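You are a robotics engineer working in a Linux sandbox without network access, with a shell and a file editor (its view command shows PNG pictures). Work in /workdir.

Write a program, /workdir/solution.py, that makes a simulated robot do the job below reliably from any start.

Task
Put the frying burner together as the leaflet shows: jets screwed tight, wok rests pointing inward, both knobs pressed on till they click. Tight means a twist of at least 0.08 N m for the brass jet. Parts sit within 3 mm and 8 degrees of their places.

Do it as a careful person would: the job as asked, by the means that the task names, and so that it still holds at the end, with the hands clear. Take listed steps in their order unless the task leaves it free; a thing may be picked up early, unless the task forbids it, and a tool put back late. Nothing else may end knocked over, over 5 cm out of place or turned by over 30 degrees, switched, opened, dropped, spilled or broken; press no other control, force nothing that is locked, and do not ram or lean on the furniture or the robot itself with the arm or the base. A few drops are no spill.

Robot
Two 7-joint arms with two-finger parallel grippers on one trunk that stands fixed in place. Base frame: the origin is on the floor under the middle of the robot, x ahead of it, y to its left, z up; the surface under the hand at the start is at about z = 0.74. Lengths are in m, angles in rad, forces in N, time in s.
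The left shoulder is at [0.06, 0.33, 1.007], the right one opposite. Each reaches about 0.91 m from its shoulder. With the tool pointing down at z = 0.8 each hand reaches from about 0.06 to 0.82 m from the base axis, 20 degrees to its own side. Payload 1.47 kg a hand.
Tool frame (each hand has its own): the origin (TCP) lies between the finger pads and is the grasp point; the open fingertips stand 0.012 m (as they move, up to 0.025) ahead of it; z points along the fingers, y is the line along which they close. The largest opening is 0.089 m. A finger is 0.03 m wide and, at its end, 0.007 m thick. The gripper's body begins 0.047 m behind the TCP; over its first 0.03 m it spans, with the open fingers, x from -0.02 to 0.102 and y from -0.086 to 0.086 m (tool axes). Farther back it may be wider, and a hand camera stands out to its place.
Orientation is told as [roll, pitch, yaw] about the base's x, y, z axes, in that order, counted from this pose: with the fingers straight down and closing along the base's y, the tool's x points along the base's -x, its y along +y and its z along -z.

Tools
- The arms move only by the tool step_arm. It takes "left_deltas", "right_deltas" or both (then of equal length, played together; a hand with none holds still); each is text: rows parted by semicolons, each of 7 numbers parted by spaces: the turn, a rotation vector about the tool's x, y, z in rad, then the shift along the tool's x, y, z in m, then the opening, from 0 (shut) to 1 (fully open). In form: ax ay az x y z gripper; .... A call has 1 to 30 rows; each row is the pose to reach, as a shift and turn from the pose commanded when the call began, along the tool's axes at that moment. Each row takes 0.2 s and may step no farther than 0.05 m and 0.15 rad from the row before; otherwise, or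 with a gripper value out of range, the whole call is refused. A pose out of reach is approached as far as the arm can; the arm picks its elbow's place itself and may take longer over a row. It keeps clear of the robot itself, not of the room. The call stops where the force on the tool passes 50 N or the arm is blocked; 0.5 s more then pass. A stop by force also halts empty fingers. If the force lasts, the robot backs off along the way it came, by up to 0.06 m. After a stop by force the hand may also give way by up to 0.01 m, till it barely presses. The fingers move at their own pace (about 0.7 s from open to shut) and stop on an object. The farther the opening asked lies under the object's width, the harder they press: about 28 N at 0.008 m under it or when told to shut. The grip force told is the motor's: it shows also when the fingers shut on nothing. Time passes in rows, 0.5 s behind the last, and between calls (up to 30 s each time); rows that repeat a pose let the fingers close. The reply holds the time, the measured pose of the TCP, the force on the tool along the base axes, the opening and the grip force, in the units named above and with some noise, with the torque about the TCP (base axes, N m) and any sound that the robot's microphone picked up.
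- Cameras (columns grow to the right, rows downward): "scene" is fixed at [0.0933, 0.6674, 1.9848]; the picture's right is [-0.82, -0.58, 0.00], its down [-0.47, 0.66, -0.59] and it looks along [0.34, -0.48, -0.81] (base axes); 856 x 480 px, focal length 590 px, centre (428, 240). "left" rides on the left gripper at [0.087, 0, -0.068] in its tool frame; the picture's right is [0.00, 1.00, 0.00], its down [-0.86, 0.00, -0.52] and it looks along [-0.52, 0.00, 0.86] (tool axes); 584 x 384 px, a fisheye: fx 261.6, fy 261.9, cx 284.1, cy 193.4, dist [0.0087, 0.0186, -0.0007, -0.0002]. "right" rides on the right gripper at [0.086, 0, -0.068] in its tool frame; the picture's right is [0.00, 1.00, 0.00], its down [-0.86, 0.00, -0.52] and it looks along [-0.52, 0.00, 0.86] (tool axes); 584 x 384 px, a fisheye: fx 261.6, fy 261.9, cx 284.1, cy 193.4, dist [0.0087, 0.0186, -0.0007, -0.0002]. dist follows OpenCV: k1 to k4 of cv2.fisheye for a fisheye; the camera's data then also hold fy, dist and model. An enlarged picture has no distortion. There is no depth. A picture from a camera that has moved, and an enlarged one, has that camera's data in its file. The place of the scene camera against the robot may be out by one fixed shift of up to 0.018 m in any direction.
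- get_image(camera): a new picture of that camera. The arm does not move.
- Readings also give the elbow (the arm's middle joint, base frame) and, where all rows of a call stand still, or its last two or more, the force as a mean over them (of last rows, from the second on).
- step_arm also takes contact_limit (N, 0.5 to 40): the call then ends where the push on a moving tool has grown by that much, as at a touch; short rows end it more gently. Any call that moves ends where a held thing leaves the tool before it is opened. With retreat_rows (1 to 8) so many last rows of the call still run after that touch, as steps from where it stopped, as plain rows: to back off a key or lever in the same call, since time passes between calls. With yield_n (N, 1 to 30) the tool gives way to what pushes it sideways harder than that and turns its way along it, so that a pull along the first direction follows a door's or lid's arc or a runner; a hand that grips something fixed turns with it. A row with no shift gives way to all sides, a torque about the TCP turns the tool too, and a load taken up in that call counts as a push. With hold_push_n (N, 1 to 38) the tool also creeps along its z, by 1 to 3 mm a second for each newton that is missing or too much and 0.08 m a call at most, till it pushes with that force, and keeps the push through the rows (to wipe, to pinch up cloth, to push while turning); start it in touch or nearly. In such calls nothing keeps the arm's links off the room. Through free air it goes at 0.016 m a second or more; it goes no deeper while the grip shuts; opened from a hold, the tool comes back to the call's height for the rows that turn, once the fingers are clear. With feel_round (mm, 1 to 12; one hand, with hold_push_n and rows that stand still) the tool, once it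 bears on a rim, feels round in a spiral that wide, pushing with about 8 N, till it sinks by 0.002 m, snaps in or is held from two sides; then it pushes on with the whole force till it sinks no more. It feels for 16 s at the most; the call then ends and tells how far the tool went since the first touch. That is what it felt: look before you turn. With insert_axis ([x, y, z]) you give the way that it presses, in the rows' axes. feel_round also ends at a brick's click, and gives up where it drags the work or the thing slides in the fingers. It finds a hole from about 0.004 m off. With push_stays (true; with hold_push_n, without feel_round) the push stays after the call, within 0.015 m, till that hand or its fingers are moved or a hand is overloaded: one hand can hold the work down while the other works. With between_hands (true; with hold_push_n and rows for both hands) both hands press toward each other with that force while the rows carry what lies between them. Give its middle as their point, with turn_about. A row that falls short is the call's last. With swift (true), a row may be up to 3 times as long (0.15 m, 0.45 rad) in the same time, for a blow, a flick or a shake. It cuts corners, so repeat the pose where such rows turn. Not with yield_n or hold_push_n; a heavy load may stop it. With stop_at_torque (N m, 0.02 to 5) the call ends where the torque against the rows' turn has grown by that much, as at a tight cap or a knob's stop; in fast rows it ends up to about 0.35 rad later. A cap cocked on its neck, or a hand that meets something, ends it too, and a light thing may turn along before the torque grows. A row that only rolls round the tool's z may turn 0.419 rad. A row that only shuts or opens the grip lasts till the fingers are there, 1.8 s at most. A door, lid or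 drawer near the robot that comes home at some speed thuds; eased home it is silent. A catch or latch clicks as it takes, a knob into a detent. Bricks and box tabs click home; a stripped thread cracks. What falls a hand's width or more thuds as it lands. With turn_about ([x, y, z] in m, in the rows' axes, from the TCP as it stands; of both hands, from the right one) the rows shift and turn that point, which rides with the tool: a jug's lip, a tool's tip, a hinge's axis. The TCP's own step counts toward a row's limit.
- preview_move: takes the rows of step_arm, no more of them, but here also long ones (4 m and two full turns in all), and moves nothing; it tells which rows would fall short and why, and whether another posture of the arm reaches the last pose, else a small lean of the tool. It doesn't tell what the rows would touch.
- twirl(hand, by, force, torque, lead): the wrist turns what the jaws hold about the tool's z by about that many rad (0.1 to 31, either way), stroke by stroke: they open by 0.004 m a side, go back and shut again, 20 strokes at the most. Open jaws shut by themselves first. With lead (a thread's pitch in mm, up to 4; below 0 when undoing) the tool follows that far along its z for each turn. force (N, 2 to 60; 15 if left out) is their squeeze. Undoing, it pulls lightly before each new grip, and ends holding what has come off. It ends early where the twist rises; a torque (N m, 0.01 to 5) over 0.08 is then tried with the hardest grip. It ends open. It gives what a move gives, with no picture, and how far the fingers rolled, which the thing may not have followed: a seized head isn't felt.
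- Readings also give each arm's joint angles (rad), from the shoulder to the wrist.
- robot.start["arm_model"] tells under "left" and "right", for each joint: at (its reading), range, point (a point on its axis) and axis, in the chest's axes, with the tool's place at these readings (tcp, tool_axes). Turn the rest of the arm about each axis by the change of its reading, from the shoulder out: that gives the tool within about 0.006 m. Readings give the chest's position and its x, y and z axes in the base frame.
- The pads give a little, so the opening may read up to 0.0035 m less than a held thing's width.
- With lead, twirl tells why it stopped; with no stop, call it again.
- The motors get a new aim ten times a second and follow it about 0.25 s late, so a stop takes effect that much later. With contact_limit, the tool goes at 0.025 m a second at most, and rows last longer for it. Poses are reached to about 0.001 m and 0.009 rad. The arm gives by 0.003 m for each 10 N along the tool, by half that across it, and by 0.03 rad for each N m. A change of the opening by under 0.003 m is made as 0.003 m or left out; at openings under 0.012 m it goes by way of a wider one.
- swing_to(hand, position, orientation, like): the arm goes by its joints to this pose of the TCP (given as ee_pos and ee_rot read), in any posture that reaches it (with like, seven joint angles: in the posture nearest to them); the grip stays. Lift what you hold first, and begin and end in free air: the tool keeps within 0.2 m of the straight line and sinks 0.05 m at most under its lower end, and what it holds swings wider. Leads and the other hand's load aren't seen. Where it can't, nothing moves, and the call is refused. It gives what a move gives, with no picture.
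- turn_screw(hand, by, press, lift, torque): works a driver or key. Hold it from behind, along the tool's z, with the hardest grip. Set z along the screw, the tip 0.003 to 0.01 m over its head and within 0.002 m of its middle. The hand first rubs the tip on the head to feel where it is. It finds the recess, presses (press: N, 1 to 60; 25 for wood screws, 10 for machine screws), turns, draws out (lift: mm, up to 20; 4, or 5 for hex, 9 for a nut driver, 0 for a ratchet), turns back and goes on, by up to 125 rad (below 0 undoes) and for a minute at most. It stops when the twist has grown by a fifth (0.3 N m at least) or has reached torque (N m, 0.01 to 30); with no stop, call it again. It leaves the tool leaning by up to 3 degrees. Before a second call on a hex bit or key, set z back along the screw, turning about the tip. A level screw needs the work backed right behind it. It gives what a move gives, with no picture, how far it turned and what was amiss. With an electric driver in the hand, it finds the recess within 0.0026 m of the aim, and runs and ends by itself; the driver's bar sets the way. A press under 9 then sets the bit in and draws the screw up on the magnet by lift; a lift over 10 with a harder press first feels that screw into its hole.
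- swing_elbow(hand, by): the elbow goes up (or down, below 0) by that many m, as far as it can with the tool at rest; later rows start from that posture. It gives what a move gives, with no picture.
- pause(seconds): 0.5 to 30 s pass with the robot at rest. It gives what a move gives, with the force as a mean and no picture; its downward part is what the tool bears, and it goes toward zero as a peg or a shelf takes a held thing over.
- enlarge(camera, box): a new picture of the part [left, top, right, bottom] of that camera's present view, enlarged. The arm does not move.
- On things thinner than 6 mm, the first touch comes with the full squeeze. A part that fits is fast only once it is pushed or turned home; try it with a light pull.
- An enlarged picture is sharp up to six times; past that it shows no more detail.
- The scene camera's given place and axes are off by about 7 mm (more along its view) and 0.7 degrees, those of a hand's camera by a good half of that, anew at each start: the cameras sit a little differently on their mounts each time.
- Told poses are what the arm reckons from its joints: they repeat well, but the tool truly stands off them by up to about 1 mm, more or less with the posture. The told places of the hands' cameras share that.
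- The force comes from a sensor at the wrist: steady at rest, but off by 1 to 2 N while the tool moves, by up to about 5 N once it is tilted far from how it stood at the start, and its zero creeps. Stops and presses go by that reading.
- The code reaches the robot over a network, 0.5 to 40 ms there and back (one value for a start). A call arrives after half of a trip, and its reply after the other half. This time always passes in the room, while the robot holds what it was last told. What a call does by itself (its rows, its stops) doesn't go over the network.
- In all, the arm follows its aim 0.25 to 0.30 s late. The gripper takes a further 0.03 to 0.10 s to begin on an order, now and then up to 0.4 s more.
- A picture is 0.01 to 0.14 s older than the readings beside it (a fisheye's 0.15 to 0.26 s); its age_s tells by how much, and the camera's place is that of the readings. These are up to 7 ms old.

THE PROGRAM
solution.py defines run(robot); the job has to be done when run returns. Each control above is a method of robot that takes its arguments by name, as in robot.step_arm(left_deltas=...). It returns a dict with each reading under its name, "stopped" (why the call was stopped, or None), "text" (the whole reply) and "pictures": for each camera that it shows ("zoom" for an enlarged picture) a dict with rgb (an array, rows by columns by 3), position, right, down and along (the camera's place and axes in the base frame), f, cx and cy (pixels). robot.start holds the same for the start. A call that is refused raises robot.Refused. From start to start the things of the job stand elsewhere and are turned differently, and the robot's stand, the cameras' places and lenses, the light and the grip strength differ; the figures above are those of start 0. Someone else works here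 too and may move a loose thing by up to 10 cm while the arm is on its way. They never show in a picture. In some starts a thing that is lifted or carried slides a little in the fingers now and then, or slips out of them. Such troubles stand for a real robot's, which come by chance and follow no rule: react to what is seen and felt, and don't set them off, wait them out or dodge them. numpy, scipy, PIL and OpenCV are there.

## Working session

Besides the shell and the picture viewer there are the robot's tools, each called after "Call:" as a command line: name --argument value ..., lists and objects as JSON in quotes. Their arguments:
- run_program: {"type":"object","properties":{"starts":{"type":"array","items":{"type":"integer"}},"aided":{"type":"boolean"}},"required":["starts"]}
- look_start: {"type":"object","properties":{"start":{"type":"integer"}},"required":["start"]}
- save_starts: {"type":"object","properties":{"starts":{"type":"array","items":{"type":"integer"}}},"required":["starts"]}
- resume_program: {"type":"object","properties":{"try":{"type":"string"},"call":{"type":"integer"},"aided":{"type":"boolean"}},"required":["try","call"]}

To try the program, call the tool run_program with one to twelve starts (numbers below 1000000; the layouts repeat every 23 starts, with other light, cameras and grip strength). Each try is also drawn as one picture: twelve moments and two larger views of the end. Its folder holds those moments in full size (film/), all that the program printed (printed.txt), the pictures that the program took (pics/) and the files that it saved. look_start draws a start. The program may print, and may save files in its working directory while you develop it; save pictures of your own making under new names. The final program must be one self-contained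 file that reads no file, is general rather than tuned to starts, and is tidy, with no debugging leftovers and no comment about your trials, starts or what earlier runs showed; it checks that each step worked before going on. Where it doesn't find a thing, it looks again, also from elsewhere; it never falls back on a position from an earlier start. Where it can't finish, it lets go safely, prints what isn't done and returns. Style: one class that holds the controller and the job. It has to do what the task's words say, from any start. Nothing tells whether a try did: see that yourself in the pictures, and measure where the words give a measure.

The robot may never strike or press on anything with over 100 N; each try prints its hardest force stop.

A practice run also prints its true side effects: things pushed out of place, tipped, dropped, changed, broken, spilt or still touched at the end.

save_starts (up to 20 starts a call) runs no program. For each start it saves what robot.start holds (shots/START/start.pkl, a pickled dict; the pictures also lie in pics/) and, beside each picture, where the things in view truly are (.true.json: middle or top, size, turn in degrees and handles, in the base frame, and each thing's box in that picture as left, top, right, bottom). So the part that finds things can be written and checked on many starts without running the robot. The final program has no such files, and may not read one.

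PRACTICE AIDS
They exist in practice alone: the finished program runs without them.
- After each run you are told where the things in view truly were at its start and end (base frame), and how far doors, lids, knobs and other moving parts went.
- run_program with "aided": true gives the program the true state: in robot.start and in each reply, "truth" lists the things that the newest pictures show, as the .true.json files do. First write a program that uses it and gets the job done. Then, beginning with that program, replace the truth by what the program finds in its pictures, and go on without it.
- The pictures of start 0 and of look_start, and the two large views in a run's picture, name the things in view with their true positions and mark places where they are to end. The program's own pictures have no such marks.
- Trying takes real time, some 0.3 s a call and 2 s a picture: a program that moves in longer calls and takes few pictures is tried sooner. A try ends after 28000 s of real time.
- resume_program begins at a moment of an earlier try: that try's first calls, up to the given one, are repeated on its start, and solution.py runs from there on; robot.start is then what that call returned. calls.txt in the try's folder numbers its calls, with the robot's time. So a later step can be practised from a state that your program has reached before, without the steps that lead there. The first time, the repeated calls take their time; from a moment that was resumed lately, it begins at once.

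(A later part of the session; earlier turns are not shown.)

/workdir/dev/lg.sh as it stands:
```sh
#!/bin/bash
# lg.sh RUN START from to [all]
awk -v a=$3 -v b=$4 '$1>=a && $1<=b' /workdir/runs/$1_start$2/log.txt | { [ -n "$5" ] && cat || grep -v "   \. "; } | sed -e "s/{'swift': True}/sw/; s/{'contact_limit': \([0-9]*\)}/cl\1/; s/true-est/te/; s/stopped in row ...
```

Call:
run_program --starts '[12,13,14,15,16,17,18,19,20,21,22,23]' --aided true

```text
start 12: the program ran to its end; ended at 1122 s after 723 calls; force stops 0; side effects: none; picture: runs/024_start12/film.png
truly, at the start (base frame, m): fibre seal middle [0.431, 0.199, 0.744], turned 166.0 degrees; burner head middle [0.7, 0.082, 0.766], turned -134.0 degrees; flame spreader middle [0.54, 0.185, 0.755], turned 49.0 degrees; wind shield middle [0.711, 0.324, 0.76], turned 16.0 degrees; wok rest middle [0.477, 0.041, 0.781], turned -33.0 degrees; wok rest middle [0.758, -0.489, 0.781], turned 141.0 degrees; wok rest middle [0.72, -0.287, 0.781], turned -13.0 degrees; wok rest middle [0.431, -0.23, 0.781], turned 78.0 degrees; brass jet middle [0.631, -0.255, 0.755], turned 29.0 degrees; brass jet middle [0.47, -0.505, 0.755], turned 168.0 degrees; brass jet middle [0.36, -0.027, 0.755], turned 173.0 degrees; brass jet middle [0.751, -0.373, 0.755], turned -157.0 degrees; brass jet middle [0.666, -0.493, 0.755], turned 162.0 degrees; brass jet middle [0.519, -0.443, 0.755], turned -63.0 degrees; red valve knob middle [0.364, -0.097, 0.756], turned 42.0 degrees; black valve knob middle [0.572, 0.082, 0.756], turned -57.0 degrees
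truly, at the end (base frame, m): burner head middle [0.665, -0.07, 0.824], turned -150.0 degrees; flame spreader middle [0.666, -0.07, 0.849], turned 33.0 degrees; wind shield middle [0.665, -0.07, 0.81], turned 14.0 degrees; wok rest middle [0.477, 0.041, 0.781], turned -33.0 degrees; wok rest middle [0.758, -0.489, 0.781], turned 141.0 degrees; wok rest middle [0.821, 0.046, 0.767], turned -114.0 degrees; wok rest middle [0.431, -0.23, 0.781], turned 78.0 degrees; brass jet middle [0.631, -0.255, 0.755], turned 29.0 degrees; brass jet middle [0.47, -0.505, 0.755], turned 168.0 degrees; brass jet middle [0.631, -0.09, 0.828], turned 45.0 degrees; brass jet middle [0.7, -0.09, 0.828], turned -129.0 degrees; brass jet middle [0.666, -0.493, 0.755], turned 162.0 degrees; brass jet middle [0.519, -0.443, 0.755], turned -63.0 degrees; black valve knob middle [0.572, 0.082, 0.756], turned -57.0 degrees; jet rack middle [0.53, -0.325, 0.748], turned -90.0 degrees
Setback: the jet has slipped out of the fingers.
Setback: the jet has slipped out of the fingers.
Setback: the rest has slipped out of the fingers.
Setback: the rest cannot be gripped where it seems to be.
Setback: the rest cannot be gripped where it seems to be.
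Setback: the rest cannot be gripped where it seems to be.
Setback: the rest cannot be gripped where it seems to be.
Setback: the rest cannot be gripped where it seems to be.
Setback: the rest cannot be gripped where it seems to be.
Setback: the rest cannot be gripped where it seems to be.
Setback: the rest cannot be gripped where it seems to be.
WATCHDOG

start 13: the program ran to its end; ended at 1265 s after 841 calls; force stops 0; side effects: none; picture: runs/024_start13/film.png
truly, at the start (base frame, m): fibre seal middle [0.47, -0.227, 0.744], turned 180.0 degrees; burner head middle [0.587, 0.178, 0.766], turned 120.0 degrees; flame spreader middle [0.429, 0.023, 0.755], turned -98.0 degrees; wind shield middle [0.663, 0.411, 0.76], turned -156.0 degrees; wok rest middle [0.464, -0.413, 0.781], turned 148.0 degrees; wok rest middle [0.764, -0.17, 0.781], turned -96.0 degrees; wok rest middle [0.773, -0.33, 0.781], turned 176.0 degrees; wok rest middle [0.68, -0.346, 0.781], turned 51.0 degrees; brass jet middle [0.684, -0.178, 0.755], turned -65.0 degrees; brass jet middle [0.568, -0.274, 0.763], turned 5.0 degrees; brass jet middle [0.538, -0.108, 0.755], turned -46.0 degrees; brass jet middle [0.806, -0.484, 0.755], turned -108.0 degrees; brass jet middle [0.427, -0.313, 0.755], turned -40.0 degrees; brass jet middle [0.394, -0.16, 0.755], turned -63.0 degrees; red valve knob middle [0.798, -0.259, 0.756], turned 126.0 degrees; black valve knob middle [0.461, 0.152, 0.756], turned 113.0 degrees
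truly, at the end (base frame, m): burner head middle [0.715, -0.02, 0.824], turned 89.0 degrees; flame spreader middle [0.757, 0.143, 0.758], turned 86.0 degrees; wind shield middle [0.715, -0.019, 0.81], turned -145.0 degrees; wok rest middle [0.464, -0.413, 0.781], turned 148.0 degrees; wok rest middle [0.764, -0.17, 0.781], turned -96.0 degrees; wok rest middle [0.773, -0.33, 0.781], turned 176.0 degrees; wok rest middle [0.68, -0.346, 0.781], turned 51.0 degrees; brass jet middle [0.68, -0.04, 0.828], turned -46.0 degrees; brass jet middle [0.538, -0.108, 0.755], turned -46.0 degrees; brass jet middle [0.749, -0.041, 0.828], turned -134.0 degrees; brass jet middle [0.427, -0.313, 0.755], turned -40.0 degrees; brass jet middle [0.394, -0.16, 0.755], turned -63.0 degrees; red valve knob middle [0.798, -0.259, 0.756], turned 126.0 degrees; black valve knob middle [0.461, 0.152, 0.756], turned 113.0 degrees; jet rack middle [0.581, -0.31, 0.748], turned -91.0 degrees
Setback: the jet has slipped out of the fingers.
Setback: the jet has slipped out of the fingers.
Setback: the spreader has slipped out of the fingers.
Setback: the spreader cannot be gripped where it seems to be.
Setback: the spreader cannot be gripped where it seems to be.
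Setback: the spreader is not between the fingers.
Setback: the spreader cannot be gripped where it seems to be.
Setback: the spreader cannot be gripped where it seems to be.
Setback: the spreader cannot be gripped where it seems to be.
Setback: the spreader cannot be gripped where it seems to be.
Setback: the spreader cannot be gripped where it seems to be.
WATCHDOG

start 14: the program ran to its end; ended at 901 s after 626 calls; force stops 0; side effects: none; picture: runs/024_start14/film.png
truly, at the start (base frame, m): fibre seal middle [0.654, 0.388, 0.744], turned 52.0 degrees; burner head middle [0.569, 0.236, 0.766], turned -20.0 degrees; flame spreader middle [0.377, 0.236, 0.755], turned -117.0 degrees; wind shield middle [0.813, 0.387, 0.76], turned -15.0 degrees; wok rest middle [0.615, -0.167, 0.781], turned -92.0 degrees; wok rest middle [0.66, -0.415, 0.781], turned 16.0 degrees; wok rest middle [0.676, -0.273, 0.781], turned 138.0 degrees; wok rest middle [0.804, -0.23, 0.781], turned -103.0 degrees; brass jet middle [0.737, -0.247, 0.755], turned 18.0 degrees; brass jet middle [0.613, -0.274, 0.755], turned 13.0 degrees; brass jet middle [0.436, -0.27, 0.755], turned -177.0 degrees; brass jet middle [0.534, 0.122, 0.755], turned 50.0 degrees; brass jet middle [0.476, -0.166, 0.755], turned -8.0 degrees; brass jet middle [0.518, -0.133, 0.755], turned -46.0 degrees; red valve knob middle [0.356, -0.299, 0.756], turned -162.0 degrees; black valve knob middle [0.431, 0.043, 0.756], turned -82.0 degrees
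truly, at the end (base frame, m): burner head middle [0.665, -0.02, 0.824], turned -33.0 degrees; flame spreader middle [0.664, -0.02, 0.849], turned -146.0 degrees; wind shield middle [0.666, -0.02, 0.81], turned -91.0 degrees; wok rest middle [0.615, -0.167, 0.781], turned -92.0 degrees; wok rest middle [0.696, 0.021, 0.839], turned -108.0 degrees; wok rest middle [0.676, -0.273, 0.781], turned 138.0 degrees; wok rest middle [0.804, -0.23, 0.781], turned -103.0 degrees; brass jet middle [0.737, -0.247, 0.755], turned 18.0 degrees; brass jet middle [0.613, -0.274, 0.755], turned 13.0 degrees; brass jet middle [0.436, -0.27, 0.755], turned -177.0 degrees; brass jet middle [0.699, -0.042, 0.828], turned -62.0 degrees; brass jet middle [0.629, -0.039, 0.828], turned -141.0 degrees; brass jet middle [0.518, -0.133, 0.755], turned -46.0 degrees; red valve knob middle [0.356, -0.299, 0.756], turned -162.0 degrees; black valve knob middle [0.431, 0.043, 0.756], turned -82.0 degrees; jet rack middle [0.53, -0.275, 0.748], turned -90.0 degrees
Setback: the jet has slipped out of the fingers.
Setback: the jet has slipped out of the fingers.
Setback: the rest has slipped out of the fingers.
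Setback: the rest cannot be gripped where it seems to be.
Setback: the rest cannot be gripped where it seems to be.
Setback: the rest cannot be gripped where it seems to be.
WATCHDOG

start 15: the program ran to its end; ended at 1127 s after 796 calls; force stops 0; side effects: none; picture: runs/024_start15/film.png
truly, at the start (base frame, m): fibre seal middle [0.412, 0.141, 0.744], turned -173.0 degrees; burner head middle [0.787, 0.127, 0.766], turned -82.0 degrees; flame spreader middle [0.587, 0.058, 0.755], turned 83.0 degrees; wind shield middle [0.719, 0.319, 0.76], turned -126.0 degrees; wok rest middle [0.845, -0.533, 0.781], turned -119.0 degrees; wok rest middle [0.439, -0.434, 0.781], turned 76.0 degrees; wok rest middle [0.663, -0.588, 0.781], turned 81.0 degrees; wok rest middle [0.818, -0.313, 0.781], turned 71.0 degrees; brass jet middle [0.568, -0.034, 0.755], turned -162.0 degrees; brass jet middle [0.664, -0.47, 0.755], turned 149.0 degrees; brass jet middle [0.712, -0.282, 0.755], turned 180.0 degrees; brass jet middle [0.682, -0.401, 0.755], turned 143.0 degrees; brass jet middle [0.444, -0.282, 0.755], turned 3.0 degrees; brass jet middle [0.687, -0.322, 0.755], turned -13.0 degrees; red valve knob middle [0.42, -0.172, 0.756], turned 20.0 degrees; black valve knob middle [0.427, -0.082, 0.756], turned 147.0 degrees
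truly, at the end (base frame, m): burner head middle [0.715, -0.12, 0.824], turned -90.0 degrees; flame spreader middle [0.716, -0.12, 0.849], turned -32.0 degrees; wind shield middle [0.715, -0.119, 0.81], turned -168.0 degrees; wok rest middle [0.845, -0.533, 0.781], turned -119.0 degrees; wok rest middle [0.778, -0.182, 0.831], turned -45.0 degrees; wok rest middle [0.654, -0.182, 0.831], turned -135.0 degrees; wok rest middle [0.818, -0.313, 0.781], turned 71.0 degrees; brass jet middle [0.568, -0.034, 0.755], turned -162.0 degrees; brass jet middle [0.664, -0.47, 0.755], turned 149.0 degrees; brass jet middle [0.712, -0.282, 0.755], turned 180.0 degrees; brass jet middle [0.681, -0.14, 0.828], turned -145.0 degrees; brass jet middle [0.444, -0.282, 0.755], turned 3.0 degrees; brass jet middle [0.75, -0.14, 0.828], turned -162.0 degrees; red valve knob middle [0.567, -0.093, 0.792], turned 20.0 degrees; black valve knob middle [0.567, -0.147, 0.792], turned 160.0 degrees; jet rack middle [0.579, -0.377, 0.748], turned -90.0 degrees
Setback: the jet has slipped out of the fingers.
Setback: the jet has slipped out of the fingers.
Setback: the spreader has slipped out of the fingers.
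Setback: the shield is not where it was.
Setback: the rest has slipped out of the fingers.
Setback: the black knob has slipped out of the fingers.
The burner is put together.

start 16: the program ran to its end; ended at 1117 s after 798 calls; force stops 0; side effects: none; picture: runs/024_start16/film.png
truly, at the start (base frame, m): fibre seal middle [0.44, 0.066, 0.744], turned -54.0 degrees; burner head middle [0.682, 0.161, 0.766], turned 137.0 degrees; flame spreader middle [0.426, 0.362, 0.755], turned 92.0 degrees; wind shield middle [0.735, 0.385, 0.76], turned 93.0 degrees; wok rest middle [0.615, -0.277, 0.781], turned -108.0 degrees; wok rest middle [0.734, -0.209, 0.781], turned 152.0 degrees; wok rest middle [0.44, -0.429, 0.781], turned 78.0 degrees; wok rest middle [0.594, -0.38, 0.781], turned 4.0 degrees; brass jet middle [0.69, -0.413, 0.755], turned 13.0 degrees; brass jet middle [0.738, -0.287, 0.755], turned 91.0 degrees; brass jet middle [0.649, -0.204, 0.755], turned -47.0 degrees; brass jet middle [0.319, -0.125, 0.755], turned -39.0 degrees; brass jet middle [0.511, -0.154, 0.755], turned 96.0 degrees; brass jet middle [0.424, -0.046, 0.755], turned -116.0 degrees; red valve knob middle [0.443, -0.241, 0.756], turned 161.0 degrees; black valve knob middle [0.45, 0.26, 0.756], turned 39.0 degrees
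truly, at the end (base frame, m): burner head middle [0.665, -0.02, 0.824], turned 150.0 degrees; flame spreader middle [0.665, -0.02, 0.849], turned 156.0 degrees; wind shield middle [0.666, -0.02, 0.81], turned 68.0 degrees; wok rest middle [0.615, -0.277, 0.781], turned -108.0 degrees; wok rest middle [0.603, 0.042, 0.831], turned 135.0 degrees; wok rest middle [0.728, 0.043, 0.831], turned 44.0 degrees; wok rest middle [0.594, -0.38, 0.781], turned 4.0 degrees; brass jet middle [0.69, -0.413, 0.755], turned 13.0 degrees; brass jet middle [0.738, -0.287, 0.755], turned 91.0 degrees; brass jet middle [0.649, -0.204, 0.755], turned -47.0 degrees; brass jet middle [0.319, -0.125, 0.755], turned -39.0 degrees; brass jet middle [0.631, -0.04, 0.828], turned 85.0 degrees; brass jet middle [0.7, -0.04, 0.828], turned 65.0 degrees; red valve knob middle [0.517, 0.007, 0.794], turned -137.0 degrees; black valve knob middle [0.45, 0.26, 0.756], turned 39.0 degrees; jet rack middle [0.53, -0.275, 0.748], turned -90.0 degrees
Setback: the jet has slipped out of the fingers.
Setback: the jet has slipped out of the fingers.
Setback: the rest has slipped out of the fingers.
Setback: the rest cannot be gripped where it seems to be.
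Setback: the rest has slipped out of the fingers.
WATCHDOG

start 17: the program ran to its end; ended at 893 s after 702 calls; force stops 0; side effects: none; picture: runs/024_start17/film.png
truly, at the start (base frame, m): fibre seal middle [0.5, 0.262, 0.744], turned 75.0 degrees; burner head middle [0.728, 0.085, 0.766], turned 122.0 degrees; flame spreader middle [0.499, 0.057, 0.755], turned 93.0 degrees; wind shield middle [0.7, 0.287, 0.76], turned -121.0 degrees; wok rest middle [0.413, -0.492, 0.781], turned 55.0 degrees; wok rest middle [0.771, -0.284, 0.781], turned -112.0 degrees; wok rest middle [0.754, -0.511, 0.781], turned 27.0 degrees; wok rest middle [0.654, -0.276, 0.781], turned -13.0 degrees; brass jet middle [0.563, -0.268, 0.755], turned 51.0 degrees; brass jet middle [0.477, -0.491, 0.755], turned 3.0 degrees; brass jet middle [0.624, -0.42, 0.755], turned -31.0 degrees; brass jet middle [0.555, -0.569, 0.755], turned 27.0 degrees; brass jet middle [0.737, -0.45, 0.755], turned 10.0 degrees; brass jet middle [0.728, -0.352, 0.755], turned 96.0 degrees; red valve knob middle [0.637, -0.37, 0.756], turned 97.0 degrees; black valve knob middle [0.425, -0.039, 0.756], turned 126.0 degrees
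truly, at the end (base frame, m): burner head middle [0.665, -0.12, 0.824], turned 88.0 degrees; flame spreader middle [0.665, -0.12, 0.849], turned -60.0 degrees; wind shield middle [0.665, -0.119, 0.81], turned -92.0 degrees; wok rest middle [0.602, -0.182, 0.831], turned -135.0 degrees; wok rest middle [0.771, -0.284, 0.781], turned -112.0 degrees; wok rest middle [0.754, -0.511, 0.781], turned 27.0 degrees; wok rest middle [0.727, -0.181, 0.831], turned -45.0 degrees; brass jet middle [0.563, -0.268, 0.755], turned 51.0 degrees; brass jet middle [0.63, -0.139, 0.828], turned 119.0 degrees; brass jet middle [0.624, -0.42, 0.755], turned -31.0 degrees; brass jet middle [0.699, -0.141, 0.828], turned 9.0 degrees; brass jet middle [0.737, -0.45, 0.755], turned 10.0 degrees; brass jet middle [0.728, -0.352, 0.755], turned 96.0 degrees; red valve knob middle [0.517, -0.093, 0.792], turned 134.0 degrees; black valve knob middle [0.517, -0.147, 0.792], turned 142.0 degrees; jet rack middle [0.53, -0.375, 0.748], turned -90.0 degrees
Setback: the jet has slipped out of the fingers.
Setback: the jet has slipped out of the fingers.
Setback: the spreader has slipped out of the fingers.
Setback: the rest has slipped out of the fingers.
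Setback: the black knob has slipped out of the fingers.
The burner is put together.

start 18: the program ran to its end; ended at 1071 s after 745 calls; force stops 0; side effects: burner rest1 is still touched; picture: runs/024_start18/film.png
truly, at the start (base frame, m): fibre seal middle [0.488, 0.314, 0.744], turned 113.0 degrees; burner head middle [0.693, 0.158, 0.766], turned -88.0 degrees; flame spreader middle [0.407, 0.083, 0.755], turned 174.0 degrees; wind shield middle [0.811, 0.468, 0.76], turned -148.0 degrees; wok rest middle [0.494, -0.086, 0.781], turned 63.0 degrees; wok rest middle [0.662, -0.175, 0.781], turned 96.0 degrees; wok rest middle [0.604, -0.105, 0.781], turned -40.0 degrees; wok rest middle [0.612, -0.35, 0.781], turned 0.0 degrees; brass jet middle [0.687, -0.271, 0.755], turned -99.0 degrees; brass jet middle [0.716, -0.11, 0.755], turned 61.0 degrees; brass jet middle [0.708, -0.192, 0.755], turned -12.0 degrees; brass jet middle [0.705, -0.381, 0.755], turned -91.0 degrees; brass jet middle [0.553, -0.331, 0.755], turned 97.0 degrees; brass jet middle [0.578, -0.418, 0.755], turned -175.0 degrees; red valve knob middle [0.367, -0.246, 0.756], turned 45.0 degrees; black valve knob middle [0.6, 0.441, 0.756], turned -164.0 degrees
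truly, at the end (base frame, m): burner head middle [0.665, 0.03, 0.824], turned -94.0 degrees; flame spreader middle [0.665, 0.03, 0.849], turned 154.0 degrees; wind shield middle [0.666, 0.029, 0.81], turned -117.0 degrees; wok rest middle [0.376, 0.041, 0.772], turned 141.0 degrees; wok rest middle [0.662, -0.175, 0.781], turned 96.0 degrees; wok rest middle [0.727, 0.092, 0.831], turned 45.0 degrees; wok rest middle [0.612, -0.35, 0.781], turned 0.0 degrees; brass jet middle [0.629, 0.012, 0.828], turned -49.0 degrees; brass jet middle [0.716, -0.11, 0.755], turned 61.0 degrees; brass jet middle [0.708, -0.192, 0.755], turned -12.0 degrees; brass jet middle [0.698, 0.007, 0.828], turned -78.0 degrees; brass jet middle [0.553, -0.331, 0.755], turned 97.0 degrees; brass jet middle [0.578, -0.418, 0.755], turned -175.0 degrees; red valve knob middle [0.367, -0.246, 0.756], turned 45.0 degrees; black valve knob middle [0.6, 0.441, 0.756], turned -164.0 degrees; jet rack middle [0.53, -0.225, 0.748], turned -90.0 degrees
Setback: the jet has slipped out of the fingers.
Setback: the jet has slipped out of the fingers.
Setback: the rest has slipped out of the fingers.
Setback: the rest cannot be gripped where it seems to be.
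Setback: the rest has slipped out of the fingers.
WATCHDOG

start 19: the program ran to its end; ended at 1076 s after 864 calls; force stops 0; side effects: none; picture: runs/024_start19/film.png
truly, at the start (base frame, m): fibre seal middle [0.576, 0.249, 0.744], turned 25.0 degrees; burner head middle [0.613, 0.132, 0.766], turned 106.0 degrees; flame spreader middle [0.512, 0.012, 0.755], turned -41.0 degrees; wind shield middle [0.733, 0.403, 0.76], turned 17.0 degrees; wok rest middle [0.642, -0.255, 0.781], turned 130.0 degrees; wok rest middle [0.481, -0.46, 0.781], turned 166.0 degrees; wok rest middle [0.645, -0.43, 0.781], turned -166.0 degrees; wok rest middle [0.703, -0.283, 0.781], turned 76.0 degrees; brass jet middle [0.672, -0.495, 0.755], turned 26.0 degrees; brass jet middle [0.591, -0.479, 0.755], turned 71.0 degrees; brass jet middle [0.482, -0.258, 0.763], turned -99.0 degrees; brass jet middle [0.444, -0.357, 0.755], turned 4.0 degrees; brass jet middle [0.649, -0.371, 0.755], turned 5.0 degrees; brass jet middle [0.457, -0.314, 0.748], turned -90.0 degrees; red valve knob middle [0.418, -0.236, 0.756], turned -163.0 degrees; black valve knob middle [0.482, 0.294, 0.756], turned -141.0 degrees
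truly, at the end (base frame, m): burner head middle [0.665, -0.07, 0.824], turned 88.0 degrees; flame spreader middle [0.665, -0.07, 0.849], turned -152.0 degrees; wind shield middle [0.665, -0.07, 0.81], turned -16.0 degrees; wok rest middle [0.642, -0.255, 0.781], turned 130.0 degrees; wok rest middle [0.742, -0.291, 0.749], turned -171.0 degrees; wok rest middle [0.603, -0.132, 0.831], turned -135.0 degrees; wok rest middle [0.728, -0.132, 0.831], turned -45.0 degrees; brass jet middle [0.591, -0.479, 0.755], turned 71.0 degrees; brass jet middle [0.481, -0.258, 0.763], turned -99.0 degrees; brass jet middle [0.63, -0.089, 0.828], turned -117.0 degrees; brass jet middle [0.649, -0.371, 0.755], turned 5.0 degrees; brass jet middle [0.457, -0.314, 0.748], turned -90.0 degrees; red valve knob middle [0.517, -0.043, 0.792], turned -154.0 degrees; black valve knob middle [0.517, -0.097, 0.792], turned -97.0 degrees; jet rack middle [0.531, -0.32, 0.748], turned -88.0 degrees
Setback: the jet has slipped out of the fingers.
Setback: the jet has slipped out of the fingers.
Setback: the jet has slipped out of the fingers.
Setback: the spreader has slipped out of the fingers.
Setback: the shield has slipped out of the fingers.
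Setback: the shield is not where it was.
Setback: the rest has slipped out of the fingers.
Setback: the black knob has slipped out of the fingers.
The burner is put together.

start 20: the program ran to its end; ended at 1236 s after 893 calls; force stops 0; side effects: none; picture: runs/024_start20/film.png
truly, at the start (base frame, m): fibre seal middle [0.465, 0.332, 0.744], turned -164.0 degrees; burner head middle [0.643, 0.133, 0.766], turned -171.0 degrees; flame spreader middle [0.465, 0.228, 0.755], turned -21.0 degrees; wind shield middle [0.714, 0.348, 0.76], turned 71.0 degrees; wok rest middle [0.36, -0.339, 0.781], turned 6.0 degrees; wok rest middle [0.672, -0.241, 0.781], turned 74.0 degrees; wok rest middle [0.544, -0.469, 0.781], turned -137.0 degrees; wok rest middle [0.769, -0.303, 0.781], turned -82.0 degrees; brass jet middle [0.396, -0.217, 0.755], turned -78.0 degrees; brass jet middle [0.401, 0.039, 0.755], turned -6.0 degrees; brass jet middle [0.383, -0.107, 0.755], turned -136.0 degrees; brass jet middle [0.724, -0.306, 0.755], turned 155.0 degrees; brass jet middle [0.447, -0.126, 0.755], turned -29.0 degrees; brass jet middle [0.665, -0.42, 0.755], turned -18.0 degrees; red valve knob middle [0.489, -0.192, 0.756], turned 162.0 degrees; black valve knob middle [0.532, 0.183, 0.756], turned -172.0 degrees
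truly, at the end (base frame, m): burner head middle [0.665, -0.071, 0.824], turned 149.0 degrees; flame spreader middle [0.666, -0.07, 0.849], turned -52.0 degrees; wind shield middle [0.665, -0.069, 0.81], turned 55.0 degrees; wok rest middle [0.36, -0.339, 0.781], turned 6.0 degrees; wok rest middle [0.603, -0.007, 0.831], turned 135.0 degrees; wok rest middle [0.769, -0.303, 0.781], turned -82.0 degrees; brass jet middle [0.396, -0.217, 0.755], turned -78.0 degrees; brass jet middle [0.383, -0.107, 0.755], turned -136.0 degrees; brass jet middle [0.724, -0.306, 0.755], turned 155.0 degrees; brass jet middle [0.63, -0.09, 0.828], turned -64.0 degrees; brass jet middle [0.665, -0.42, 0.755], turned -18.0 degrees; red valve knob middle [0.517, -0.043, 0.792], turned -151.0 degrees; black valve knob middle [0.517, -0.097, 0.792], turned 113.0 degrees; jet rack middle [0.53, -0.325, 0.748], turned -90.0 degrees
Setback: the jet has slipped out of the fingers.
Setback: the jet is not where it was.
Setback: the jet has slipped out of the fingers.
Setback: the rest has slipped out of the fingers.
Setback: the rest cannot be gripped where it seems to be.
Setback: the rest has slipped out of the fingers.
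Setback: the black knob has slipped out of the fingers.
The burner is put together.

start 21: the program ran to its end; ended at 1312 s after 792 calls; force stops 0; side effects: none; picture: runs/024_start21/film.png
truly, at the start (base frame, m): fibre seal middle [0.425, -0.155, 0.744], turned 171.0 degrees; burner head middle [0.705, 0.097, 0.766], turned 2.0 degrees; flame spreader middle [0.514, 0.091, 0.755], turned -28.0 degrees; wind shield middle [0.638, 0.348, 0.76], turned 102.0 degrees; wok rest middle [0.536, -0.258, 0.781], turned -40.0 degrees; wok rest middle [0.643, -0.392, 0.781], turned -109.0 degrees; wok rest middle [0.628, -0.289, 0.781], turned 93.0 degrees; wok rest middle [0.834, -0.465, 0.781], turned 2.0 degrees; brass jet middle [0.411, -0.352, 0.755], turned -150.0 degrees; brass jet middle [0.567, -0.492, 0.755], turned 53.0 degrees; brass jet middle [0.64, -0.45, 0.755], turned -116.0 degrees; brass jet middle [0.747, -0.463, 0.755], turned 42.0 degrees; brass jet middle [0.776, -0.403, 0.755], turned 33.0 degrees; brass jet middle [0.415, -0.086, 0.755], turned -42.0 degrees; red valve knob middle [0.398, -0.519, 0.756], turned 32.0 degrees; black valve knob middle [0.502, 0.195, 0.756], turned -10.0 degrees
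truly, at the end (base frame, m): burner head middle [0.665, -0.12, 0.824], turned -30.0 degrees; flame spreader middle [0.666, -0.12, 0.849], turned 143.0 degrees; wind shield middle [0.664, -0.118, 0.81], turned 115.0 degrees; wok rest middle [0.649, -0.221, 0.799], turned -81.0 degrees; wok rest middle [0.643, -0.392, 0.781], turned -109.0 degrees; wok rest middle [0.628, -0.289, 0.781], turned 93.0 degrees; wok rest middle [0.834, -0.465, 0.781], turned 2.0 degrees; brass jet middle [0.411, -0.352, 0.755], turned -150.0 degrees; brass jet middle [0.631, -0.14, 0.828], turned 134.0 degrees; brass jet middle [0.64, -0.45, 0.755], turned -116.0 degrees; brass jet middle [0.747, -0.463, 0.755], turned 42.0 degrees; brass jet middle [0.776, -0.403, 0.755], turned 33.0 degrees; brass jet middle [0.7, -0.14, 0.828], turned 179.0 degrees; red valve knob middle [0.398, -0.519, 0.756], turned 32.0 degrees; black valve knob middle [0.5, 0.201, 0.756], turned -19.0 degrees; jet rack middle [0.53, -0.375, 0.748], turned -90.0 degrees
Setback: the jet has slipped out of the fingers.
Setback: the jet has slipped out of the fingers.
Setback: the spreader has slipped out of the fingers.
Setback: the spreader has slipped out of the fingers.
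Setback: the hand did not get to the spreader.
Setback: the spreader is not between the fingers.
Setback: the rest has slipped out of the fingers.
WATCHDOG

start 22: the program ran to its end; ended at 1097 s after 832 calls; force stops 0; side effects: none; picture: runs/024_start22/film.png
truly, at the start (base frame, m): fibre seal middle [0.423, 0.315, 0.744], turned -114.0 degrees; burner head middle [0.713, 0.268, 0.766], turned -76.0 degrees; flame spreader middle [0.582, 0.398, 0.755], turned 44.0 degrees; wind shield middle [0.739, 0.456, 0.76], turned 120.0 degrees; wok rest middle [0.522, 0.163, 0.781], turned 134.0 degrees; wok rest middle [0.711, -0.272, 0.781], turned -14.0 degrees; wok rest middle [0.465, -0.354, 0.781], turned 26.0 degrees; wok rest middle [0.735, -0.186, 0.781], turned -115.0 degrees; brass jet middle [0.455, -0.028, 0.755], turned 5.0 degrees; brass jet middle [0.43, -0.195, 0.755], turned -115.0 degrees; brass jet middle [0.749, -0.057, 0.755], turned 172.0 degrees; brass jet middle [0.371, -0.295, 0.755], turned 148.0 degrees; brass jet middle [0.626, -0.28, 0.755], turned -173.0 degrees; brass jet middle [0.651, -0.344, 0.755], turned -93.0 degrees; red valve knob middle [0.538, 0.232, 0.756], turned 78.0 degrees; black valve knob middle [0.416, 0.169, 0.756], turned -153.0 degrees
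truly, at the end (base frame, m): burner head middle [0.665, 0.08, 0.824], turned -93.0 degrees; flame spreader middle [0.666, 0.08, 0.849], turned 24.0 degrees; wind shield middle [0.665, 0.081, 0.81], turned 93.0 degrees; wok rest middle [0.728, 0.143, 0.831], turned 45.0 degrees; wok rest middle [0.711, -0.272, 0.781], turned -14.0 degrees; wok rest middle [0.602, 0.143, 0.831], turned 135.0 degrees; wok rest middle [0.735, -0.186, 0.781], turned -115.0 degrees; brass jet middle [0.699, 0.058, 0.828], turned -107.0 degrees; brass jet middle [0.43, -0.195, 0.755], turned -115.0 degrees; brass jet middle [0.749, -0.057, 0.755], turned 172.0 degrees; brass jet middle [0.371, -0.295, 0.755], turned 148.0 degrees; brass jet middle [0.626, -0.28, 0.755], turned -173.0 degrees; brass jet middle [0.629, 0.062, 0.828], turned -109.0 degrees; red valve knob middle [0.517, 0.107, 0.792], turned 58.0 degrees; black valve knob middle [0.517, 0.053, 0.792], turned 50.0 degrees
Setback: the jet has slipped out of the fingers.
Setback: the jet has slipped out of the fingers.
Setback: the rest has slipped out of the fingers.
Setback: the rest has slipped out of the fingers.
Setback: the black knob has slipped out of the fingers.
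The burner is put together.

start 23: the program ran to its end; ended at 1065 s after 795 calls; force stops 0; side effects: none; picture: runs/024_start23/film.png
truly, at the start (base frame, m): fibre seal middle [0.519, 0.186, 0.744], turned -91.0 degrees; burner head middle [0.643, 0.168, 0.766], turned -56.0 degrees; flame spreader middle [0.445, 0.173, 0.755], turned -84.0 degrees; wind shield middle [0.601, 0.407, 0.76], turned -17.0 degrees; wok rest middle [0.394, -0.277, 0.781], turned -72.0 degrees; wok rest middle [0.64, -0.226, 0.781], turned -86.0 degrees; wok rest middle [0.811, -0.35, 0.781], turned 18.0 degrees; wok rest middle [0.515, -0.427, 0.781], turned -148.0 degrees; brass jet middle [0.724, -0.251, 0.755], turned 45.0 degrees; brass jet middle [0.722, -0.481, 0.755], turned -43.0 degrees; brass jet middle [0.368, -0.177, 0.755], turned -176.0 degrees; brass jet middle [0.469, -0.354, 0.748], turned -13.0 degrees; brass jet middle [0.744, -0.209, 0.755], turned -112.0 degrees; brass jet middle [0.365, -0.385, 0.755], turned 6.0 degrees; red valve knob middle [0.425, 0.005, 0.756], turned -73.0 degrees; black valve knob middle [0.513, 0.252, 0.756], turned 85.0 degrees
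truly, at the end (base frame, m): burner head middle [0.665, -0.02, 0.824], turned -91.0 degrees; flame spreader middle [0.665, -0.02, 0.849], turned 33.0 degrees; wind shield middle [0.666, -0.019, 0.81], turned -49.0 degrees; wok rest middle [0.394, -0.277, 0.781], turned -72.0 degrees; wok rest middle [0.603, -0.082, 0.831], turned -136.0 degrees; wok rest middle [0.811, -0.35, 0.781], turned 18.0 degrees; wok rest middle [0.727, -0.082, 0.831], turned -44.0 degrees; brass jet middle [0.699, -0.041, 0.828], turned 174.0 degrees; brass jet middle [0.63, -0.04, 0.828], turned -6.0 degrees; brass jet middle [0.368, -0.177, 0.755], turned -176.0 degrees; brass jet middle [0.469, -0.354, 0.748], turned -13.0 degrees; brass jet middle [0.744, -0.209, 0.755], turned -112.0 degrees; brass jet middle [0.365, -0.385, 0.755], turned 6.0 degrees; red valve knob middle [0.517, 0.007, 0.792], turned -74.0 degrees; black valve knob middle [0.517, -0.047, 0.792], turned -80.0 degrees; jet rack middle [0.525, -0.254, 0.748], turned -95.0 degrees
Setback: the jet has slipped out of the fingers.
Setback: the jet has slipped out of the fingers.
Setback: the spreader has slipped out of the fingers.
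Setback: the rest has slipped out of the fingers.
Setback: the black knob has slipped out of the fingers.
The burner is put together.
```

```bash
cd /workdir; cp -r dev/src dev/src_bak_0535; cp dev/final_0315.py solution.py; grep -l BUG runs/024_*/log.txt; grep -H "DRAG" runs/024_*/log.txt | cut -c1-150; for s in 12 13 14 21; do echo "== $s"; t=$(grep "TEST drop" runs/024_start$s/log.txt | tail -1 | awk '{print $1}'); awk -v t=$t '$1>=t' runs/024_start$s/log.txt | grep -E "TEST|things|plan|SETBACK|gripped|put down" | sed -E 's/(things [0-9]+).*; /\1 /' | cut -c1-140 | head -14; done
```

```text
runs/024_start13/log.txt: 606.4 plan spreader left slideDRAG makeshift 2.604 tilts 0 0 w 0 gaps 0.005 0.005 [735.9 125.4 813.3] [745.0 159.2 813.3]
runs/024_start20/log.txt: 206.8 plan jet right slideDRAG makeshift 2.088 tilts 0 0 w 0 gaps 0.005 0.005 [552.5 20.2 792.6] [517.5 20.2 792.6]
runs/024_start23/log.txt: 710.9 plan rest right slideDRAG makeshift 3.282 tilts 0 0 w 0 gaps 0.005 0.005 [648.8 -182.9 783.6] [682.6 -173.8 783.6]
runs/024_start23/log.txt: 745.2 plan rest right slideDRAG makeshift 0.5532 tilts 0 0 w 0 gaps 0.005 0.005 [661.0 -189.5 783.1] [696.0 -189.5 783.1]
== 12
 672.1 TEST drop rest [66.4 34.8 155.0]
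 674.6 SETBACK the rest has slipped out of the fingers
 687.4 things 17 rest 0.47 0.825 0.054 0.807 LYING
 687.4 SETBACK the rest cannot be gripped where it seems to be
 717.2 things 17 rest 0.49 0.909 -0.034 0.926 LYING
 717.2 SETBACK the rest cannot be gripped where it seems to be
 762.2 things 17 rest 0.57 0.832 -0.020 0.917 LYING
 762.2 SETBACK the rest cannot be gripped where it seems to be
 807.4 things 17 rest 0.46 0.897 -0.023 0.929 LYING
 807.4 SETBACK the rest cannot be gripped where it seems to be
 852.7 things 17 rest 0.48 0.840 -0.124 0.949 LYING
 852.7 SETBACK the rest cannot be gripped where it seems to be
 898.0 things 17 rest 0.50 0.907 -0.069 0.920 LYING
 898.0 plan rest right relay  4.493 tilts 42 27 w 0.0537 gaps 0.005 0.005 [851.9 -93.1 949.7] [482.8 165.4 804.9]
== 13
 590.8 TEST drop spreader [-91.6 13.9 149.2]
 593.7 SETBACK the spreader has slipped out of the fingers
 606.4 things 17 spreader 0.46 0.737 0.139 0.751 LYING
 606.4 plan spreader left slideDRAG makeshift 2.604 tilts 0 0 w 0 gaps 0.005 0.005 [735.9 125.4 813.3] [745.0 159.2 813.3]
 635.2 put down spreader 0.7999 [763.9 140.5 739.9] 1
 635.2 plan spreader left   0.4582 tilts 15 15 w 0.05 gaps 0.005 0.005 [762.8 144.4 778.8] [712.0 -18.7 872.8]
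 639.7 SETBACK the spreader cannot be gripped where it seems to be
 665.2 things 17 spreader 0.45 0.745 0.146 0.749 LYING
 665.2 SETBACK the spreader cannot be gripped where it seems to be
 710.0 things 17 spreader 0.36 0.912 0.228 0.869 LYING
 710.0 plan spreader left relay makeshift 1.937 tilts 45 0 w 0.03269 gaps 0.005 0.005 [902.3 211.7 896.3] [451.1 40.7 789.8]
 758.2 SETBACK the spreader is not between the fingers
 779.1 things 17 spreader 0.41 0.949 0.189 0.905 LYING
 779.1 SETBACK the spreader cannot be gripped where it seems to be
== 14
 682.5 TEST drop rest [57.0 -13.5 155.3]
 685.0 SETBACK the rest has slipped out of the fingers
 698.9 things 17 rest 0.49 0.872 -0.119 0.900 LYING
 698.9 plan rest right relay makeshift 29.2 tilts 46 46 w 0.036 gaps 0.005 0.005 [886.1 -122.2 963.0] [397.9 -132.6 810.5]
 738.1 SETBACK the rest cannot be gripped where it seems to be
 768.0 things 17 rest 0.45 0.929 -0.024 0.972 LYING
 768.0 SETBACK the rest cannot be gripped where it seems to be
 868.7 things 17 rest 0.38 0.799 0.054 0.789 LYING
 868.7 SETBACK the rest cannot be gripped where it seems to be
== 21
 804.4 TEST drop rest [46.4 -76.3 141.6]
 807.2 SETBACK the rest has slipped out of the fingers
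 822.1 things 17 rest 0.63 0.691 -0.226 0.801 LYING
 822.1 plan rest right relay makeshift 12.42 tilts 4 4 w 0.0316 gaps 0.0028 0.005 [684.2 -226.5 820.7] [570.6 75.7 771.4]
 857.0 plan rest right relay makeshift 12.82 tilts 4 4 w 0.0316 gaps 0.0028 0.005 [679.1 -226.8 820.3] [572.2 80.4 771.0]
 874.0 plan rest right relay makeshift 12.42 tilts 4 4 w 0.0316 gaps 0.0028 0.005 [684.3 -226.5 820.7] [570.4 75.8 771.4]
 891.0 plan rest right relay makeshift 12.82 tilts 4 4 w 0.0316 gaps 0.0028 0.005 [679.0 -227.0 820.3] [572.2 80.4 771.0]
 910.2 plan rest right relay makeshift 12.82 tilts 4 4 w 0.0316 gaps 0.0028 0.005 [679.2 -227.0 820.3] [572.2 80.4 771.0]
 929.0 plan rest right relay makeshift 12.82 tilts 4 4 w 0.0316 gaps 0.0028 0.005 [679.2 -227.0 820.3] [572.2 80.4 771.0]
 948.5 plan rest right relay makeshift 12.82 tilts 4 4 w 0.0316 gaps 0.0028 0.005 [678.8 -227.1 820.3] [572.3 80.4 771.0]
 967.4 plan rest right relay makeshift 12.42 tilts 4 4 w 0.0316 gaps 0.0028 0.005 [684.3 -226.5 820.7] [570.4 75.8 771.4]
 986.1 plan rest right relay makeshift 12.74 tilts 4 4 w 0.0316 gaps 0.0028 0.005 [669.0 -228.6 819.5] [576.0 89.7 770.3]
1004.8 plan rest right relay makeshift 12.42 tilts 4 4 w 0.0316 gaps 0.0028 0.005 [684.1 -226.7 820.7] [570.4 75.8 771.4]
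1023.4 plan rest right relay makeshift 12.74 tilts 4 4 w 0.0316 gaps 0.0028 0.005 [669.0 -228.6 819.5] [576.0 89.7 770.3]
```

```bash
cd /workdir; for s in 16 18 20; do grep -B1 "cannot be gripped" runs/024_start$s/log.txt | grep things | sed -E 's/(things [0-9]+).*; /\1 /'; done; W=170 dev/lg.sh 024 13 606 641 all | cut -c1-170 | grep -v things; echo; W=150 dev/lg.sh 024 23 710 775 | cut -c1-150 | grep -v things | head -20;  echo; W=150 dev/lg.sh 024 20 206 262 | cut -c1-150 | sed -E 's/(things [0-9]+).*; /\1 /' | head; echo; grep -h "^ *[0-9.]* plan\| gripped" runs/021_*/log.txt | awk '{if($2=="plan"&&p=="plan")n++; p=$2} END{print "replans in 021:",n}'
```

```text
 706.4 things 17 rest 0.36 0.808 0.087 0.840 LYING
 737.3 things 17 rest 0.44 0.845 0.076 0.943 LYING
 741.3 things 17 rest 0.47 0.840 -0.040 0.945 LYING
 606.4 fit085 rack 0.67 moved 0.3 -0.4 0.0 0.0 0.0 0.3 
 606.4 fit086 rest 0.57 moved -0.1 -0.3 0.0 0.0 0.0 -0.0 te -1 1 0 tilt 0
 606.4 fit087 black knob 0.78 moved 0.4 0.3 0.0 0.0 0.0 -6.3 te -1 0 0 tilt 0
 606.4 fit088 jet 0.61 moved -0.0 -0.1 0.0 0.0 0.0 -2.4 te -1 1 -0 tilt 0
 606.4 fit089 jet 0.66 moved -0.1 0.1 0.0 0.0 0.0 -2.3 te -1 0 -0 tilt 0
 606.4 turn -1 was -1.551 3.239
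 606.4 fit090 head 0.69 moved 0.1 -0.1 0.0 0.0 0.0 -0.2 te -1 1 0 tilt 0
 606.4 fit091 spreader 0.06 moved 0.2 -0.1 -0.7 0.4 0.3 -0.3 te 29 151 -89 tilt 61
 606.4 seated spreader 0.06364 [0.00 0.00 0.00] 0
 606.4 plan spreader left slideDRAG makeshift 2.604 tilts 0 0 w 0 gaps 0.005 0.005 [735.9 125.4 813.3] [745.0 159.2 813.3]
 615.4 . r 15 sw [369.9 -540.3 1039.8] F [0.8, 0.0, -0.2] Tz 0 w 0.0888 j3 -0.805 
 621.3 swung left [0.3 -0.3 -0.0 2.2 -0.0 1.3 0.0]
 623.6 . l 8 sw [737.5 127.6 862.7] F [0.3, -0.2, 0.2] Tz -0.01 w 0.0092 j3 -0.026 
 625.6 . l 7 cl8 [736.3 125.5 831.0] F [0.4, -0.2, 0.1] Tz 0 w 0.0092 j3 -0.024 
 626.6 fit092 spreader 0.81 moved -0.4 0.8 0.0 0.0 0.0 -1.7 te 0 1 0 tilt 61
 626.6 fit093 spreader 0.83 moved -0.2 -0.3 0.0 -0.0 -0.0 0.0 te 0 1 0 tilt 61
 628.1 . l 2 [736.3 125.8 830.4] F [0.3, 0.0, -0.2] Tz 0 w 0 j3 -0.024 
 630.3 . l 8 cl5 [736.4 125.9 809.8] F [0.2, -0.4, 0.4] Tz 0 w 0 j3 -0.019 stop 8 : TOUCH
 632.9 . l 10 cl12 [744.6 160.0 808.2] F [0.2, -0.1, -0.3] Tz 0 w 0 j3 -0.019 
 634.2 . l 4 [744.4 159.8 843.3] F [0.1, -0.3, 0.0] Tz 0 w 0 j3 -0.019 
 635.2 fit094 spreader 0.14 moved 8.7 -7.2 0.0 0.0 -0.0 -2.8 te -5 -13 -1 tilt 59
 635.2 fit095 spreader 0.80 moved -0.3 -0.2 0.0 0.0 0.0 -1.1 te -7 3 3 tilt 59
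 635.2 put down spreader 0.7999 [763.9 140.5 739.9] 1
 635.2 plan spreader left 0.4582 tilts 15 15 w 0.05 gaps 0.005 0.005 [762.8 144.4 778.8] [712.0 -18.7 872.8]
 637.8 . l 6 sw [762.4 144.6 825.4] F [0.3, -0.1, -0.3] Tz -0.01 w 0.0599 j3 0.272 
 638.7 . l 2 cl8 [762.7 144.2 817.1] F [0.0, -0.1, -0.4] Tz 0 w 0.0603 j3 0.274 
 639.7 fit096 spreader 0.25 moved -0.0 2.2 0.0 0.0 0.0 -1.1 te -7 0 3 tilt 59
 639.7 fit097 spreader 0.81 moved -0.3 0.3 0.0 0.0 -0.0 0.1 te -0 1 -1 tilt 59
 639.7 SETBACK the spreader cannot be gripped where it seems to be

 710.9 fit122 rack 0.59 moved 1.4 1.7 0.0 0.0 0.0 0.3 
 710.9 fit123 red knob 0.69 moved 0.5 -0.2 0.0 0.0 0.0 -8.8 te 0 0 0 tilt 0
 710.9 fit124 jet 0.57 moved -0.5 0.7 0.0 0.0 0.0 -0.3 te 0 -0 -0 tilt 0
 710.9 fit125 base 0.56 moved 0.1 0.5 0.0 0.0 0.0 0.0 
 710.9 fit126 rest -0.06 moved 0.1 0.5 -0.1 -0.0 0.1 0.5 te -97 -118 -82 tilt 94
 710.9 seated rest -0.05605 [0.00 -0.00 0.00] 8.538e-07
 710.9 plan rest right slideDRAG makeshift 3.282 tilts 0 0 w 0 gaps 0.005 0.005 [648.8 -182.9 783.6] [682.6 -173.8 783.6]
 735.6 fit127 rest 0.60 moved -0.2 -0.4 0.0 -0.0 0.0 0.7 te 1 -0 0 tilt 94
 735.6 fit128 rest 0.60 moved 0.0 -0.3 0.0 0.0 0.0 0.0 te 1 -0 0 tilt 94
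 745.2 fit129 rest 0.61 moved -8.8 -2.1 0.0 0.0 0.0 1.5 te 1 0 0 tilt 94
 745.2 fit130 rest 0.62 moved -0.2 -0.8 0.0 -0.0 0.0 -0.4 te 1 0 0 tilt 94
 745.2 put down rest 0.6139 [693.1 -208.6 752.0] -0.07623
 745.2 plan rest right slideDRAG makeshift 0.5532 tilts 0 0 w 0 gaps 0.005 0.005 [661.0 -189.5 783.1] [696.0 -189.5 783.1]
 754.0 fit131 rest 0.64 moved -0.0 0.0 0.0 0.0 0.0 0.2 te 1 0 0 tilt 94
 754.0 fit132 rest 0.66 moved -0.0 -0.5 0.0 -0.0 0.0 -0.4 te 1 -0 0 tilt 94
 754.0 fit133 jet 0.62 moved -0.2 0.2 0.0 0.0 0.0 -0.5 te 1 -0 -0 tilt 0
 763.5 fit134 rest 0.67 moved -6.5 1.0 0.0 -0.0 0.0 1.1 te 1 0 0 tilt 94
 763.5 fit135 rest 0.66 moved 0.0 -0.4 0.0 0.0 -0.0 0.2 te 1 0 0 tilt 94
 763.5 put down rest 0.6653 [721.5 -207.6 752.0] -0.07623
 763.5 plan rest right relay makeshift 15.12 tilts 4 4 w 0.0316 gaps 0.005 0.005 [712.1 -201.0 771.1] [484.2 126.4 771.1]

 206.8 fit026 rack 0.63 moved 0.4 -0.7 0.0 0.0 0.0 -0.4 
 206.8 fit027 red knob 0.78 moved 0.1 0.3 0.0 0.0 0.0 5.5 te 1 -0 0 tilt 0
 206.8 fit028 rest 0.57 moved -0.1 -0.3 0.0 0.0 0.0 -0.0 te 1 2 0 tilt 0
 206.8 turn 0 was 0.1929 2.599
 206.8 fit029 head 0.66 moved 0.1 0.2 0.0 0.0 0.0 -0.0 te 1 1 0 tilt 0
 206.8 fit030 jet 0.08 moved 2.6 1.7 -0.1 -1.5 -1.0 49.9 te 22 -217 -76 tilt 0
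 206.8 seated jet 0.08358 [0.0 -0.0 3.3] 0
 206.8 things 17 rest 0.7
 206.8 plan jet right slideDRAG makeshift 2.088 tilts 0 0 w 0 gaps 0.005 0.005 [552.5 20.2 792.6] [517.5 20.2 792.6]
 243.2 fit031 jet 0.00 moved -8.0 -8.0 0.0 0.0 0.0 0.0 te -104 -132 4 tilt 0

replans in 021: 9
```

```bash
cd /workdir && ls && cmp solution.py dev/final_0315.py && echo same && wc -l dev/src/* && cat dev/build.sh
```

```text
__pycache__
dev
pics
runs
shots
solution.py
start0
same
   140 dev/src/00_head.py
   148 dev/src/10_geom.py
   203 dev/src/20_move.py
    53 dev/src/30_cam.py
   152 dev/src/40_fit.py
   218 dev/src/50_find.py
   322 dev/src/60_plan.py
   149 dev/src/65_survey.py
   224 dev/src/70_handle.py
   149 dev/src/75_fasten.py
   165 dev/src/80_job.py
    71 dev/src/90_dev.py
     4 dev/src/95_dev.py
     7 dev/src/99_run.py
  2005 total
#!/bin/bash
# usage: dev/build.sh [final | experiment.py]  -> solution.py ; always refreshes dev/core.py
cd /workdir; cat dev/src/*.py > dev/core.py; cp dev/core.py solution.py
if [ "$1" = final ]; then cat $(ls dev/src/*.py | grep -v "9._dev") | grep -v '# DEV$' > solution.py
elif [ -n "$1" ]; then cat "$@" >> solution.py; fi
python3 -m py_compile solution.py && wc -l solution.py
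```

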